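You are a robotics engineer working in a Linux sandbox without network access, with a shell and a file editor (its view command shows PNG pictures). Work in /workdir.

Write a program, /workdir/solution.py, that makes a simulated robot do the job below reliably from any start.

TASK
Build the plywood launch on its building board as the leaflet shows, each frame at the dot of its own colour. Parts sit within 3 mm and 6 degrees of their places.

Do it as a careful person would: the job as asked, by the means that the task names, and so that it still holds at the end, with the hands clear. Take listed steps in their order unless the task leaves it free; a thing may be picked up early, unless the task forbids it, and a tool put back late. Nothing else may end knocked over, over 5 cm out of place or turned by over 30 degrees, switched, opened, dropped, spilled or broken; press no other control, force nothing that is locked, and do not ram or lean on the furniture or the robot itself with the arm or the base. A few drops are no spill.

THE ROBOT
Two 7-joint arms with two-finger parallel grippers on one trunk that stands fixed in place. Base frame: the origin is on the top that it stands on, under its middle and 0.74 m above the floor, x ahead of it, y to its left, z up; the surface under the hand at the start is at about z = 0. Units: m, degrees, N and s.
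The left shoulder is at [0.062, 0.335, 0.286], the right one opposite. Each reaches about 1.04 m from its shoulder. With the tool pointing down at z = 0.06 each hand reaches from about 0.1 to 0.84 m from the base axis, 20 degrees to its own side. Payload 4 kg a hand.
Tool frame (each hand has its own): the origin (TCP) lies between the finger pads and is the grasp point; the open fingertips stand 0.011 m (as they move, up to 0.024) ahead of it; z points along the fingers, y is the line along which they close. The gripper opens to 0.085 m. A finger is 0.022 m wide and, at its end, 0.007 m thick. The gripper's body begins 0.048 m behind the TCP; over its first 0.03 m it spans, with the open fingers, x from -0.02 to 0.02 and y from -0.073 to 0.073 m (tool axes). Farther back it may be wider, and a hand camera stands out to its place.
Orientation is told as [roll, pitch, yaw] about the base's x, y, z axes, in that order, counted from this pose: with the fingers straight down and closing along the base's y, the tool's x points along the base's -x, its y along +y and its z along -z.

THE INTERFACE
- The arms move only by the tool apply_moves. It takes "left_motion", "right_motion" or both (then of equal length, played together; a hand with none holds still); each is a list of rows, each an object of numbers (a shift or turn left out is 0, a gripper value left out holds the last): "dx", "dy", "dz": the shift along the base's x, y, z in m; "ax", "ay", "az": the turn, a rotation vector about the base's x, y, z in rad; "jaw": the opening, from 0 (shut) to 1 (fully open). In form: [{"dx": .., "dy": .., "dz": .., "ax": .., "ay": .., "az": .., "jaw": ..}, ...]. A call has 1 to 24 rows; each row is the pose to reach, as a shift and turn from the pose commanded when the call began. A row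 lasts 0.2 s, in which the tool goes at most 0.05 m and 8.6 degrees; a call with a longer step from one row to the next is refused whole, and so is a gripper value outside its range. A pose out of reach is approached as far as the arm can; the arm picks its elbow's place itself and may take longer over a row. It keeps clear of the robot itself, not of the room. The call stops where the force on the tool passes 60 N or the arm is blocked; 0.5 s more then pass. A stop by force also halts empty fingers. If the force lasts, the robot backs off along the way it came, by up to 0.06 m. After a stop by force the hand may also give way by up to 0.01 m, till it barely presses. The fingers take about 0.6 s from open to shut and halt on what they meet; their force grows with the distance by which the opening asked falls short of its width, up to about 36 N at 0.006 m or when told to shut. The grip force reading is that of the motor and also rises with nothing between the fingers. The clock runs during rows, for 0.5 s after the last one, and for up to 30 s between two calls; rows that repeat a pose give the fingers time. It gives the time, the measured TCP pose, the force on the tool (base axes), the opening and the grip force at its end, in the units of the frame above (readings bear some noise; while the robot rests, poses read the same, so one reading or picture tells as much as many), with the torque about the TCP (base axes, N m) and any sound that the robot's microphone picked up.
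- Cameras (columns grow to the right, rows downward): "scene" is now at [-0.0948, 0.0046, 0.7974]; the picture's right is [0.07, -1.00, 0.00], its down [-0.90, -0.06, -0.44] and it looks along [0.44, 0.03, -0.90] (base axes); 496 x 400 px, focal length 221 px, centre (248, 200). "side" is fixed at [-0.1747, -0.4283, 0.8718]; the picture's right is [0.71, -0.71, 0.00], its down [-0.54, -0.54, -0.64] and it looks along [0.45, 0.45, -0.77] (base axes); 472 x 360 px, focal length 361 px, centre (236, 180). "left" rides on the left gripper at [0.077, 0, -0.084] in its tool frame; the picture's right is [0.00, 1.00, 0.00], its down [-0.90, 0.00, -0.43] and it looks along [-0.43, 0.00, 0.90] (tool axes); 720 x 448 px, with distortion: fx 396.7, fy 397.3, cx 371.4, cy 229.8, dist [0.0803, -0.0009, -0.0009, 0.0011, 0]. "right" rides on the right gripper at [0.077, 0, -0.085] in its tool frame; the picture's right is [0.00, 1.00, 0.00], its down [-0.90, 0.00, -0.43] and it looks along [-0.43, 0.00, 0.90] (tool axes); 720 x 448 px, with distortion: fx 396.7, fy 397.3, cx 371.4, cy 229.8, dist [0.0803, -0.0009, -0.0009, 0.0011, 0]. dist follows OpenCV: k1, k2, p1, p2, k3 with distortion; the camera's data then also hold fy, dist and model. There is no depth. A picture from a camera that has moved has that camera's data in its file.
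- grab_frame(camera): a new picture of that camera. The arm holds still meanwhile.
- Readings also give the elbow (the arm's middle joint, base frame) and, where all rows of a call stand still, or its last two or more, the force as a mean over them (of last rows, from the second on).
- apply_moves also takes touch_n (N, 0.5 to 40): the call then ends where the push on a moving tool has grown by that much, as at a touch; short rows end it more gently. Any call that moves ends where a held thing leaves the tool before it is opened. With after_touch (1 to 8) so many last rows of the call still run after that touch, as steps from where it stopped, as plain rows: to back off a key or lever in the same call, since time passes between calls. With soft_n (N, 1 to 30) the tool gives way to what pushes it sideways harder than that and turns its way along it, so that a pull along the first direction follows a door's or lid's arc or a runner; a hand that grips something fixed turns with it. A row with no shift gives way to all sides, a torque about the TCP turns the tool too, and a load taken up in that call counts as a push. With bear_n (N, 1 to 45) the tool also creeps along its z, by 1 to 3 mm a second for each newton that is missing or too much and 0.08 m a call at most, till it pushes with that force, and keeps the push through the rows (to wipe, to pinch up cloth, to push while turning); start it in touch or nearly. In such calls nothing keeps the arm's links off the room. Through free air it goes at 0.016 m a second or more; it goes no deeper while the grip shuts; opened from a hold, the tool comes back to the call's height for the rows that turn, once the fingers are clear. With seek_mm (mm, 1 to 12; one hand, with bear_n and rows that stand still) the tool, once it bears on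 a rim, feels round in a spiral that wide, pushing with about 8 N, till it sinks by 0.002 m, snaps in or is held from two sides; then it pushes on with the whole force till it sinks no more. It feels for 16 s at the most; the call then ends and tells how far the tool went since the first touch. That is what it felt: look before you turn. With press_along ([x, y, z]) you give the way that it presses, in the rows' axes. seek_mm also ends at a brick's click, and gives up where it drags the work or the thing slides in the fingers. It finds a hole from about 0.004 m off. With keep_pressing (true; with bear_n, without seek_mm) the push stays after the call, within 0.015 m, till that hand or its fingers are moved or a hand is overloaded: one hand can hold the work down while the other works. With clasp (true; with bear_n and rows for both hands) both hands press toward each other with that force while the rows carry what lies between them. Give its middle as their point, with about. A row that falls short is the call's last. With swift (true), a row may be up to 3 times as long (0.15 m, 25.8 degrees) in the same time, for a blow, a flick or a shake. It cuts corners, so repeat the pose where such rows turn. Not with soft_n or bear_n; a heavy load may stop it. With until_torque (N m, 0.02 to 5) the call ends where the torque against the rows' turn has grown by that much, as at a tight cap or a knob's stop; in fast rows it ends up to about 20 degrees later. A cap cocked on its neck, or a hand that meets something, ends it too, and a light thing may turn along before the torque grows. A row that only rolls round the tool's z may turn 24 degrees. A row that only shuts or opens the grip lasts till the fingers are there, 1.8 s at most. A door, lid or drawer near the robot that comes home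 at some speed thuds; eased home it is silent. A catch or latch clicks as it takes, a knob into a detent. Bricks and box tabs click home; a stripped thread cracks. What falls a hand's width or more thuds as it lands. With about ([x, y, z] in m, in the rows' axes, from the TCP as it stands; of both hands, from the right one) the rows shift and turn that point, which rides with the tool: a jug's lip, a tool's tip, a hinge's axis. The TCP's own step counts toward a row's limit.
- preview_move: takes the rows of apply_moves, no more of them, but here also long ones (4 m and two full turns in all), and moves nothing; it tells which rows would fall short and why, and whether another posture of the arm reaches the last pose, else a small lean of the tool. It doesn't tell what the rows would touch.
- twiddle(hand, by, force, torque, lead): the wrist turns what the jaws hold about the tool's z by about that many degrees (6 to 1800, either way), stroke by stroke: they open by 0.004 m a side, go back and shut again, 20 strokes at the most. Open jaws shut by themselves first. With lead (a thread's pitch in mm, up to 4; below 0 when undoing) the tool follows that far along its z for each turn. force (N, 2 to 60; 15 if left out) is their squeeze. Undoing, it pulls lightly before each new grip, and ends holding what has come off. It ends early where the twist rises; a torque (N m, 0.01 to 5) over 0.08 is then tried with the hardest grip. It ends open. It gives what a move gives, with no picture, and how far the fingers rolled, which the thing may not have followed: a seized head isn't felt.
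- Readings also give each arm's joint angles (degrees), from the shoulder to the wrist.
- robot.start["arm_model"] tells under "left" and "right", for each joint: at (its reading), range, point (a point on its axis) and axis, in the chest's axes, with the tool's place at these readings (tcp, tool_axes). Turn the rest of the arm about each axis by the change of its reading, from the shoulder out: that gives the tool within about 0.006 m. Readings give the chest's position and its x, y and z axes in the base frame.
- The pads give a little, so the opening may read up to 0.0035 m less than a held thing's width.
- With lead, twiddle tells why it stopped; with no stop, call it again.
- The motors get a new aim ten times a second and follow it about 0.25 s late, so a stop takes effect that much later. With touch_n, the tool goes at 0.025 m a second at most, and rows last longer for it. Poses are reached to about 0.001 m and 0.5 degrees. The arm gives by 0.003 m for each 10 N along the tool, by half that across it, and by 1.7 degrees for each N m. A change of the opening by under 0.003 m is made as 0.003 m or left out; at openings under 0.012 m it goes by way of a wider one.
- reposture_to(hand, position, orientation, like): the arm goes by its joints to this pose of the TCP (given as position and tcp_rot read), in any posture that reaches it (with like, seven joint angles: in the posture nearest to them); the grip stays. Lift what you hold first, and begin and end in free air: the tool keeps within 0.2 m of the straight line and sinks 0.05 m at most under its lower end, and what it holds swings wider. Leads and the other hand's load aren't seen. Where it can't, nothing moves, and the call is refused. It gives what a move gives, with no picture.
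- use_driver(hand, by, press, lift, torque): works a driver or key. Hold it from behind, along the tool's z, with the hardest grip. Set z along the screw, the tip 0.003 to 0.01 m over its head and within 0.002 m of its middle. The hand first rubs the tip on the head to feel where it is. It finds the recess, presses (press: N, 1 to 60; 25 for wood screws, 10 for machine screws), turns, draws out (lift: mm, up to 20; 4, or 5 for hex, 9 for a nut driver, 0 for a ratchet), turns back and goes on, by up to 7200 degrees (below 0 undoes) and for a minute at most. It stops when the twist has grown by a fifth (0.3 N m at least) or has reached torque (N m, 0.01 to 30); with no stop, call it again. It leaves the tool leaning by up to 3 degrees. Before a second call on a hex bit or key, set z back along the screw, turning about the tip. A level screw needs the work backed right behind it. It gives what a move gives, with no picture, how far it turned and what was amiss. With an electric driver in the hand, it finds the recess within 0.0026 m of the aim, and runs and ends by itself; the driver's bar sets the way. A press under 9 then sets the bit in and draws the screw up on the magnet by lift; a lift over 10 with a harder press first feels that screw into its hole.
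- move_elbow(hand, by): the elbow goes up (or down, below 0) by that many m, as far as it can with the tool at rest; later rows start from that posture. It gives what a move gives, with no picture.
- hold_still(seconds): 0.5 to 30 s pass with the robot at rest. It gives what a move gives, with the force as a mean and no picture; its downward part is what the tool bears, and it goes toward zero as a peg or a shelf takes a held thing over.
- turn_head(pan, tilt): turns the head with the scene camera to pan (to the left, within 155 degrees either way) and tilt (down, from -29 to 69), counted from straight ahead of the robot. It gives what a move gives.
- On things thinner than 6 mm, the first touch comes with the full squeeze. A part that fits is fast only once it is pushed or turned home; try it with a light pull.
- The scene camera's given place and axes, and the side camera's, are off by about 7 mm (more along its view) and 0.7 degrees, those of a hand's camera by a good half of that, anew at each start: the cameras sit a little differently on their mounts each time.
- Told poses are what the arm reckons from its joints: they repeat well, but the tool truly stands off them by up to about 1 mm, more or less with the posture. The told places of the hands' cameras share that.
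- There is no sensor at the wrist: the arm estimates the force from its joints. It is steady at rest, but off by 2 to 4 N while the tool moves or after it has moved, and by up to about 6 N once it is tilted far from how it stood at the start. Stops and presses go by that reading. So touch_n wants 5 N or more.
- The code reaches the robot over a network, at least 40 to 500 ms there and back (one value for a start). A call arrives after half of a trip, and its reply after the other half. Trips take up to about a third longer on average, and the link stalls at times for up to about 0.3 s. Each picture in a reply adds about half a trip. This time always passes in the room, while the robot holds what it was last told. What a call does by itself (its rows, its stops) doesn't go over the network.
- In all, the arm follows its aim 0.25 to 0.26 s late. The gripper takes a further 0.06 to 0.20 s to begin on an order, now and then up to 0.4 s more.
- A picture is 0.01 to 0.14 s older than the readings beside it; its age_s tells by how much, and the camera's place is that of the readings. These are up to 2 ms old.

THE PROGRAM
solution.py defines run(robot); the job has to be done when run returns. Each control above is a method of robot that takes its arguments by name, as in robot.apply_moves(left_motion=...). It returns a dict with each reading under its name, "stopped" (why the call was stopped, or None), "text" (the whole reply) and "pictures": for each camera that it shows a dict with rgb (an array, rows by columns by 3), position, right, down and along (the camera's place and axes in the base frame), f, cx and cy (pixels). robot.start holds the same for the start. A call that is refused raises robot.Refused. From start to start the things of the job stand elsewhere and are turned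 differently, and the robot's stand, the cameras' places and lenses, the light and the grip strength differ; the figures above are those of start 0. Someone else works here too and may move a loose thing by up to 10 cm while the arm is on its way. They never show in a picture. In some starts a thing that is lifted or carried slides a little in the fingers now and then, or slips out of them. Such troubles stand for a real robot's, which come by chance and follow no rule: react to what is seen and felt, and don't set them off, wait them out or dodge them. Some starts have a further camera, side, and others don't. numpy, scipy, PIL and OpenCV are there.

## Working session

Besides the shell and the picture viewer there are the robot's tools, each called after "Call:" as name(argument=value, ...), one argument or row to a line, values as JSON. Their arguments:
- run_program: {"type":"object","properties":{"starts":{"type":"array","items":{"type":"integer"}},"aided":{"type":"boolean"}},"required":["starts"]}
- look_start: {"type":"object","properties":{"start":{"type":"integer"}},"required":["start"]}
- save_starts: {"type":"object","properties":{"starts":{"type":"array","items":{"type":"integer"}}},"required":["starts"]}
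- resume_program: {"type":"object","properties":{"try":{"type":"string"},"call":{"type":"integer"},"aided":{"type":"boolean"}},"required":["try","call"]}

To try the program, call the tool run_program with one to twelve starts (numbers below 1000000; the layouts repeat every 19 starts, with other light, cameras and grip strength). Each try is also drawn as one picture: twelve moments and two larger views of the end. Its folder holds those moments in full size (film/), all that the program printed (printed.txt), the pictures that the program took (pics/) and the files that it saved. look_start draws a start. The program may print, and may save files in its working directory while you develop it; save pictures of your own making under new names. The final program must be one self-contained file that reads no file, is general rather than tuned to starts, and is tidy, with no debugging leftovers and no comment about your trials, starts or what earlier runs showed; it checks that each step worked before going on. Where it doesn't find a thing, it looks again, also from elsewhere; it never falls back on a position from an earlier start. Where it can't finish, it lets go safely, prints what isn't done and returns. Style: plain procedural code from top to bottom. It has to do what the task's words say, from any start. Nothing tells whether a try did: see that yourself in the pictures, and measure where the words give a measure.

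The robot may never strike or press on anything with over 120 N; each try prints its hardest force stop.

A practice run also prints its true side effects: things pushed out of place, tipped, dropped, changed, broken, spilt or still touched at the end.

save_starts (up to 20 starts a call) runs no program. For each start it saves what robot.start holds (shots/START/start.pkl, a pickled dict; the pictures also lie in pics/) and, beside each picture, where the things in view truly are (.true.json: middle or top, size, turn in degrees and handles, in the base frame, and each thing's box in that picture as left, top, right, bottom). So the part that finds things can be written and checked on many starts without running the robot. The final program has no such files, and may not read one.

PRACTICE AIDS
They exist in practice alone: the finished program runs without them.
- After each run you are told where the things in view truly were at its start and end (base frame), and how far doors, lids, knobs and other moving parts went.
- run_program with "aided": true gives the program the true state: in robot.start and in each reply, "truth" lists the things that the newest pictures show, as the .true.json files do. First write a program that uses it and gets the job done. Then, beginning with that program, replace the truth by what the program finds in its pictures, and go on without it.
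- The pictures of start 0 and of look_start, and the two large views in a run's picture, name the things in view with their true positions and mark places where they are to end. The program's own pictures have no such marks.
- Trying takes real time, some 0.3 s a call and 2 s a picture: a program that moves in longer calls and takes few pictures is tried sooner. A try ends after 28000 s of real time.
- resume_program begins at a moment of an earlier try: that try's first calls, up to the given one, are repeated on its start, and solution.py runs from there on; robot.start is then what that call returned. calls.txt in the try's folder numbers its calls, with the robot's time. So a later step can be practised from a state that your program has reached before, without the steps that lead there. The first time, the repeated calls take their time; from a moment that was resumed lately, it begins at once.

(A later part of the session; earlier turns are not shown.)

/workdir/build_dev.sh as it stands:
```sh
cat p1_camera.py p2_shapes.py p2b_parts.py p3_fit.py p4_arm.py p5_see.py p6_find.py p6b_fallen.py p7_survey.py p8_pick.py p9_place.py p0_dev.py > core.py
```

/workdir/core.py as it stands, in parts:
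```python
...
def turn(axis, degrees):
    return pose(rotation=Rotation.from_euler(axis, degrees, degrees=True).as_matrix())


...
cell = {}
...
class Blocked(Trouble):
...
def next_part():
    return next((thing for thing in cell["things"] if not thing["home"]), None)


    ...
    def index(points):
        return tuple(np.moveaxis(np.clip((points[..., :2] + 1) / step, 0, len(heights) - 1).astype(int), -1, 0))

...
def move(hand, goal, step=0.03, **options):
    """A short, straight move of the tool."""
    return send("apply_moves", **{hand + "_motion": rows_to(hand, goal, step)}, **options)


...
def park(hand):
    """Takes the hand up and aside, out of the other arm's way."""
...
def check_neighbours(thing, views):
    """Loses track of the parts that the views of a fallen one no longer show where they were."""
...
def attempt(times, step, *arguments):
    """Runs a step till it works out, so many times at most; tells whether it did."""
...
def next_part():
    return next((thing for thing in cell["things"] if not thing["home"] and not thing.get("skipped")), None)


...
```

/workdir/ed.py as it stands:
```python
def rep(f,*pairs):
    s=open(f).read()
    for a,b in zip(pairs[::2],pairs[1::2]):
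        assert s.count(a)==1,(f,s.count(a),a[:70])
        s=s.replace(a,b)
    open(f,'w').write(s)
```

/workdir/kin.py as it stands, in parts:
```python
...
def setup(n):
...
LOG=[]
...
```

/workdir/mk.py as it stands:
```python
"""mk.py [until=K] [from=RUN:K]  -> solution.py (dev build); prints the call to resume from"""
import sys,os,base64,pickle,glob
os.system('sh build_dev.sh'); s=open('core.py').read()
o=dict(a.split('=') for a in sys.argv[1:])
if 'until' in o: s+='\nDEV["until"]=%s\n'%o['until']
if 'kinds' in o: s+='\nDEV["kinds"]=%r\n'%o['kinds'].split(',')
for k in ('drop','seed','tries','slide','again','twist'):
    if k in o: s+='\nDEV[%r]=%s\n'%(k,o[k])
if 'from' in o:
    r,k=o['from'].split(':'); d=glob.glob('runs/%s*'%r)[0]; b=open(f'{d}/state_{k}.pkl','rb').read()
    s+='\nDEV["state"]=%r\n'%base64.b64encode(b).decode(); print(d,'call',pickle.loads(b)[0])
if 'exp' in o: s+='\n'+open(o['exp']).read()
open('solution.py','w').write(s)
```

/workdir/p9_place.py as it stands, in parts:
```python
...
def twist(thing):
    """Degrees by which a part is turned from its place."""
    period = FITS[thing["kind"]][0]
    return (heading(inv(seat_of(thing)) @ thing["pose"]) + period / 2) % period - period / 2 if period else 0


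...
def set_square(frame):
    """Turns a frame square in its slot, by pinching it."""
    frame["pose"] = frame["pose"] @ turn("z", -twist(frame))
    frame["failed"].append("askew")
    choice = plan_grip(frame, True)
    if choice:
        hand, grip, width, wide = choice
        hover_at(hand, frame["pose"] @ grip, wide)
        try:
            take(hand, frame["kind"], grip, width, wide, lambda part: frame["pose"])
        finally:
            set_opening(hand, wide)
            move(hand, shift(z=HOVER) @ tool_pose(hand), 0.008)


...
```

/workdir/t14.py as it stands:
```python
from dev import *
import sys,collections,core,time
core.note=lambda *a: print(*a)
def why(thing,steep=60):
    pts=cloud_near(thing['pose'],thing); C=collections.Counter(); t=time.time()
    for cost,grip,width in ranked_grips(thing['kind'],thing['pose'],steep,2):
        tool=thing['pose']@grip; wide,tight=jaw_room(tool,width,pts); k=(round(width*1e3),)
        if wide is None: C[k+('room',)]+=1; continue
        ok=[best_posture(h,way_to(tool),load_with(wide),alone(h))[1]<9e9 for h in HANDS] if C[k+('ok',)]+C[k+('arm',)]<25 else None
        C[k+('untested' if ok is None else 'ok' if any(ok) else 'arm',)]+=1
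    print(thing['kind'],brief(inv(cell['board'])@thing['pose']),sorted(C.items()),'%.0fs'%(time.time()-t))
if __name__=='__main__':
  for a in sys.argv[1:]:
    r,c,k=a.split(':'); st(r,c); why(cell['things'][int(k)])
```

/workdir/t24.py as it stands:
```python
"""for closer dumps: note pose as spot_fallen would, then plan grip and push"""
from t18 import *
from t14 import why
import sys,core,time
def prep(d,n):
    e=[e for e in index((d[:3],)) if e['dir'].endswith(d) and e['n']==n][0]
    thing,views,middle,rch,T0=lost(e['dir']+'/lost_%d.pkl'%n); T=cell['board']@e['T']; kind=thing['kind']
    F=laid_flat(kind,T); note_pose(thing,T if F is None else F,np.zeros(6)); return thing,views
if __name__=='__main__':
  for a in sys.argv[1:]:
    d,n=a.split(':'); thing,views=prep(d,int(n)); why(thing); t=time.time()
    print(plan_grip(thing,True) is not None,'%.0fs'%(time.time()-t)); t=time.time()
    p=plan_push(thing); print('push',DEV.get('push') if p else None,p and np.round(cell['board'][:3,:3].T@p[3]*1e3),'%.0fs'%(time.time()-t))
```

```bash
cd /workdir; ls cache | head -40; cat kin.py | head -60; sed -n 1,40p kin3.py
```

```text
1.pkl
24.pkl
29.pkl
3.pkl
31.pkl
32.pkl
33.pkl
36.pkl
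37.pkl
8.pkl
nb_0.pkl
nb_1.pkl
paints.pkl
rest_1.pkl
rest_2.pkl
"""kinematics-only dry run: python3 kin.py N..."""
import core,sys,time,dev
from dev import *
BOLL={1:[(509,117),(182,237)],3:[(427,7),(520,159)],8:[(335,-64),(108,248)],5:[(199,-129),(280,93)],10:[(366,-52),(270,160)],12:[(278,101),(128,93)],13:[(371,175),(347,102)],14:[(32,241),(261,251)],17:[(330,-100),(262,100)],18:[(268,109),(282,252)]}
LEAFS=[(73,288,-1),(58,284,0),(65,266,0),(68,269,3),(42,270,-3),(67,280,0),(66,264,0),(91,256,4),(75,279,0),(106,248,0),(12,287,0),(-18,252,-1),(104,282,-1),(75,278,0),(82,279,0),(76,277,-1),(76,259,-4),(68,250,0),(74,279,0)]
class Kin(Fake):
    def __init__(s,n): Fake.__init__(s,n); s.r['stopped']=None; s.r["text"]=""; s.t=0; s.width=0
    def reposture_to(s,hand,position,orientation,like):
        s.t+=1+abs(np.array(like)-joints(hand)).max()/19; r=Fake.reposture_to(s,hand,position,orientation,like); r['t']=s.t; return r
    def apply_moves(s,**k):
        hand=[h for h in HANDS if h+'_motion' in k][0]; row=k[hand+'_motion'][-1]
        if 'touch_n' in k and hand in cell['held']: row['dz']+=.003
        r=Fake.apply_moves(s,**k); s.t+=.7+.2*len(k[hand+'_motion']); r['t']=s.t
        if row.get('jaw')==0: r[hand+'_opening']=s.width
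        return r
def setup(n):
    F=Kin(n); B=true_board(n); th=true_things(n); L=LEAFS[n]
    th+=[('mast',B@shift(-.015,.19,.004))]+[('bollard',B@shift(x*MM,y*MM)) for x,y in BOLL.get(n,[(340,100),(340,-80)])]
    things=[]
    for kind,x,y,z in BUILD:
        k=[a for a,_ in th].index(kind); things.append({"kind": kind, "seat": shift(x * MM, y * MM, z * MM), "pose": th.pop(k)[1], "home": False, "failed": [],"bow":9,"last":None,"fallen":False,"views":[],"leeway":leeway(kind)})
    cell.update(mat={},robot=F,start=F.start,reading=F.r,board=B,mount={},held={},things=things,parked={},leaflets=[B@shift(L[0]*MM,L[1]*MM)@turn('z',L[2]),B@shift(.826,.277)],
        fixtures=[(SHAPES['board'],B),(SHAPES['next kit'],B),(SHAPES['keel rack'],B@shift(.135,.16)),(SHAPES['frame rack'],B@shift(-.1475,.06)),(SHAPES['mast stand'],B@shift(-.015,.19))])
    return F
LOG=[]
core.note=lambda *a: LOG.append(' '.join(map(str,a)))
core.look_closely=lambda hand,thing,*a,**k: thing['pose']
core.fit_in_hand=lambda *a: True
core.both_views=lambda *a: []
_take=core.take
def tk(hand,kind,grip,width,*a):
    cell['robot'].width=width; return _take(hand,kind,grip,width,*a)
core.take=tk
_lt=core.lose_track
def lt(thing,T,f):
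    thing['was']=T; _lt(thing,T,f)
core.lose_track=lt
core.look_for=lambda thing: note_pose(thing,thing['was'],leeway(thing['kind']))
_sl=core.push
def sl(thing,hand,tool,angles,way):
    _sl(thing,hand,tool,angles,way)
    if 'rest' in DEV:
        bearing,aside,distance=DEV['push']; T0=pose(-way)@thing['was']; own=carry(T0,SHAPES[thing['kind']]['skin']); spread=own[:,:2].var(0).sum(); c=pose(own.mean(0)); rate=distance/(spread+aside**2)*np.random.uniform(.8,1.2)
        thing['was']=c@pose(rate*spread*unit(way))@turn('z',-np.degrees(rate*aside)+np.random.normal(0,5))@inv(c)@T0
        T=inv(cell['board'])@thing['was']; c=inner_points(SHAPES[thing['kind']],2000,np.random.default_rng(0)).mean(0); thing['was']=DEV['rest'](thing['kind'],carry(T,c)[:2],T[:3,:3],np.random.default_rng(0))
core.push=sl
core.measure=lambda *a: True
core.boat_views=lambda *a: []
core.refit=lambda thing,*a: (thing['pose'],1)
if __name__=='__main__':
  for n in map(int,sys.argv[1:]):
    F=setup(n); t=time.time(); LOG.clear(); park('right'); park('left'); out=[]
    for thing in cell['things']:
        for a in range(3):
            try:
                if not thing['home']: build(thing)
            except Trouble as e: out.append('%s: %s'%(thing['kind'],e))
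        if not thing['home']: out.append('FAILED'); break
    hi=[l for l in LOG if l.startswith('grip') and float(l.split('cost ')[1].split()[0])>3]
    print(n,'cpu %.0f sim %.0f'%(time.time()-t,F.t),out,[' '.join(l.split('[')[0].split()[1:])+' '+l.split('|')[1].split()[1] for l in hi],flush=True)
"""kin3.py make seed count -> cache/rest_seed.pkl ; rest poses among clutter"""
from kin import *
def dense(kind):
    m=SHAPES[kind]; out=[m['points']]
    for s in m['solids']:
        g=np.stack(np.meshgrid(*map(np.arange,s['from'].min(0),s['from'].max(0),[.003]*2)),-1).reshape(-1,2); g=g[within(s,g)]
        for z in s['z']: out.append(carry(inv(s['into']),np.c_[g,np.full(len(g),z)]))
    return np.concatenate(out+[m['skin']])
def hmap():
    H=np.zeros((1400,1400),np.float32); B=inv(cell['board'])
    for m,T in obstacles():
        for s in m['solids']:
            if abs(s['into'][2,2])>.9:
                f=carry(B@T,np.concatenate(s['faces'][1])); M=paint(np.zeros(H.shape,np.uint8),[s],lambda p:(carry(B@T,p)[:,1::-1]*1e3+600)); H=np.maximum(H,M*f[:,2].max())
        P=carry(B@T,m['skin']); G=np.zeros_like(H); ij=(P[:,:2]*1e3+600.5).astype(int).clip(0,1399); np.maximum.at(G,tuple(ij.T),P[:,2]); H=np.maximum(H,cv2.morphologyEx(G,cv2.MORPH_CLOSE,np.ones((5,5))))
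    return H
def rest(kind,xy,R,rng):
    P=dense(kind); c=inner_points(SHAPES[kind],2000,rng).mean(0); P=P-c; P=P[rng.permutation(len(P))[:2500]]; H=hmap(); rad=length(P).max()
    def zz(xy,R):
        Q=P@R.transpose(0,2,1); ij=((Q[...,:2]+xy[:,None])*1e3+600.5).astype(int).clip(0,1399); return (H[ij[...,0],ij[...,1]]-Q[...,2]).max(1)
    z=zz(xy[None],R[None])[0]
    for it in range(260):
        s=.004*rng.uniform(0,1,(24,1))**2; d=rng.normal(size=(24,2))*s*.7; w=rng.normal(size=(24,3))*s/rad*[1.5,1.5,.5]+(R@unit(P.std(0)**6))*rng.normal(size=(24,1))*s*30*(kind in('stringer','keel','mast'))
        R1=Rotation.from_rotvec(w).as_matrix()@R; z1=zz(xy+d,R1); k=np.argmin(z1+.12*length(d))
        if z1[k]+.12*length(d[k])<z: xy,R,z=xy+d[k],R1[k],z1[k]
    return cell['board']@pose((*xy,z),R)@pose(-c)
def stage(n,k,T=None,moved=None):
    F=setup(n); park('right'); park('left')
    for t in cell['things'][:k]: t['pose']=cell['board']@t['seat']; t['home']=True
    thing=cell['things'][k]; start=thing['pose']; thing['pose']=None
    for i,t in enumerate(cell['things']):
        if moved: t['pose']=moved[i]
        elif t['pose'] is not None and not t['home'] and over_board(t): t['pose']=free_places(t['kind'],np.eye(4))[0][1]
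    thing['pose']=T; thing['fallen']=True; return thing,start
if __name__=='__main__':
    seed,count=int(sys.argv[1]),int(sys.argv[2]); rng=np.random.default_rng(seed); out=[]
    for it in range(count):
        n,k=rng.integers(19),it%19; thing,start=stage(n,k); kind=thing['kind']; a=inv(cell['board'])@start; f=np.clip(rng.uniform(0,1.15),0,1); mid=middle_of(SHAPES[kind])
        p=carry(a,mid)*(1-f)+f*carry(thing['seat'],mid); xy=p[:2]+rng.normal(0,.025,2)
        R=(turn('z',heading(a)*(1-f)+rng.normal(0,20))@nudge(np.r_[0,0,0,rng.normal(0,.25 if 'deck' in kind or kind=='roof' else .5,3)]))[:3,:3]
```

```bash
cd /workdir; sed -i 's/"home": False, "failed": \[\],"bow":9/"home": False, "tries":0, "failed": [],"bow":9/' kin.py; export OMP_NUM_THREADS=1
cat > t27.py <<'EOF'
from kin import *
F=setup(3); park('right'); park('left')
for t in cell['things'][:11]: t['pose']=cell['board']@t['seat']; t['home']=True
for k in (2,): cell['things'][k]['pose']=cell['things'][k]['pose']@turn('z',7)
for k in (4,6): cell['things'][k]['pose']=cell['things'][k]['pose']@turn('z',-5)
for i in range(3):
    attempt(1,build,next_part()); print(next_part()['kind'])
print('\n'.join(l for l in LOG if l.startswith(('grip','  twist','TROU'))))
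EOF
python3 t27.py; cat > t28.py <<'EOF'
from t24 import *
import time
for e in [e for e in index(('021',)) if e['stage']=='closer' and e['share']>.6][::3]:
    thing,views=prep(e['dir'][5:],e['n']); print(e['dir'][-2:],e['n'],e['kind'],end='; ',flush=True); check_neighbours(thing,views)
EOF
timeout 500 python3 t28.py
```

```text
fore deck
funnel
wheelhouse
grip orange frame left cost 1.2 [0.0 0.0 79.0 | 0.0 0.0 90.0] w 4.0 20.0
grip aft deck right cost 0.4 [10.5 0.0 29.8 | 0.0 0.0 0.0] w 31.8 47.8
  twist red frame 0.0 1
  twist orange frame 0.0 1
  twist yellow frame 0.0 1
grip green frame right cost 1.6 [0.0 0.0 79.0 | 0.0 0.0 -90.0] w 4.0 15.0
grip purple frame right cost 4.3 [-1.6 -0.0 69.6 | 0.0 0.0 -180.0] w 46.0 62.0
grip fore deck right cost 0.5 [-18.5 0.0 29.2 | 0.0 0.0 180.0] w 37.2 53.2
  twist green frame 0.0 1
  twist blue frame 0.0 1
  twist purple frame 0.0 1
grip funnel right cost 0.3 [0.0 0.0 43.8 | 0.0 0.0 -60.0] w 24.0 40.0
76 2 keel; 76 8 orange frame; 76 14 green frame; 76 24 saddle; 76 30 stringer; 76 36 stringer; 76 42 fore deck; NEIGHBOUR bollard False 0.09
76 48 wheelhouse; 78 4 red frame; NEIGHBOUR orange frame False 0.26
78 10 orange frame; 78 16 yellow frame; NEIGHBOUR purple frame False 0.38
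NEIGHBOUR green frame False 0.28
78 22 blue frame; 78 28 saddle; 78 34 stringer; 78 40 aft deck; 78 46 funnel; 78 52 roof; 78 58 bollard; 79 4 red frame; NEIGHBOUR green frame False 0.37
NEIGHBOUR yellow frame False 0.22
79 10 orange frame; NEIGHBOUR green frame False 0.37
NEIGHBOUR yellow frame False 0.22
79 16 yellow frame; NEIGHBOUR purple frame False 0.38
NEIGHBOUR green frame False 0.15
79 22 blue frame; NEIGHBOUR stringer False 0.3
79 43 stringer; NEIGHBOUR stringer False 0.36
79 49 stringer; NEIGHBOUR stringer False 0.34
79 55 stringer; NEIGHBOUR stringer False 0.34
79 61 stringer; 79 67 fore deck; NEIGHBOUR funnel False 0.27
79 73 fore deck; NEIGHBOUR funnel False 0.26
81 2 keel; 81 8 orange frame; 81 14 green frame; 81 20 purple frame; NEIGHBOUR bollard False 0.1
81 26 saddle; 81 32 stringer; NEIGHBOUR bollard False 0.1
81 40 aft deck; NEIGHBOUR bollard False 0.32
81 46 funnel; 81 52 funnel; 81 58 funnel; 81 64 roof; 81 70 bollard; 81 76 bollard; 81 82 bollard; NEIGHBOUR aft deck True 0.12
81 89 bollard; 81 95 bollard; 82 2 keel; 82 8 keel; 82 14 keel; 
```

```bash
cd /workdir; cat > /tmp/e.py <<'EOF'
from ed import rep
rep('p9_place.py','''    """Turns a frame square in its slot, by pinching it."""
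    frame["pose"] = frame["pose"] @ turn("z", -twist(frame))
''','''    """Turns a frame square in its slot."""
''','''lambda part: frame["pose"])
        finally:''','''lambda part: frame["pose"])
            frame["pose"] = frame["pose"] @ turn("z", -twist(frame))
            move(hand, frame["pose"] @ grip)
        finally:''')
EOF
PYTHONPATH=. python3 /tmp/e.py; sh build_dev.sh; OMP_NUM_THREADS=1 python3 t27.py | head -8; python3 mk.py drop=0.5 tries=8 twist=0.5
```

```text
fore deck
funnel
wheelhouse
grip orange frame left cost 1.2 [0.0 0.0 79.0 | 0.0 0.0 90.0] w 4.0 20.0
grip aft deck right cost 0.4 [10.5 0.0 29.8 | 0.0 0.0 0.0] w 31.8 47.8
  twist red frame 0.0 1
  twist orange frame 0.0 1
  twist yellow frame 0.0 1
```

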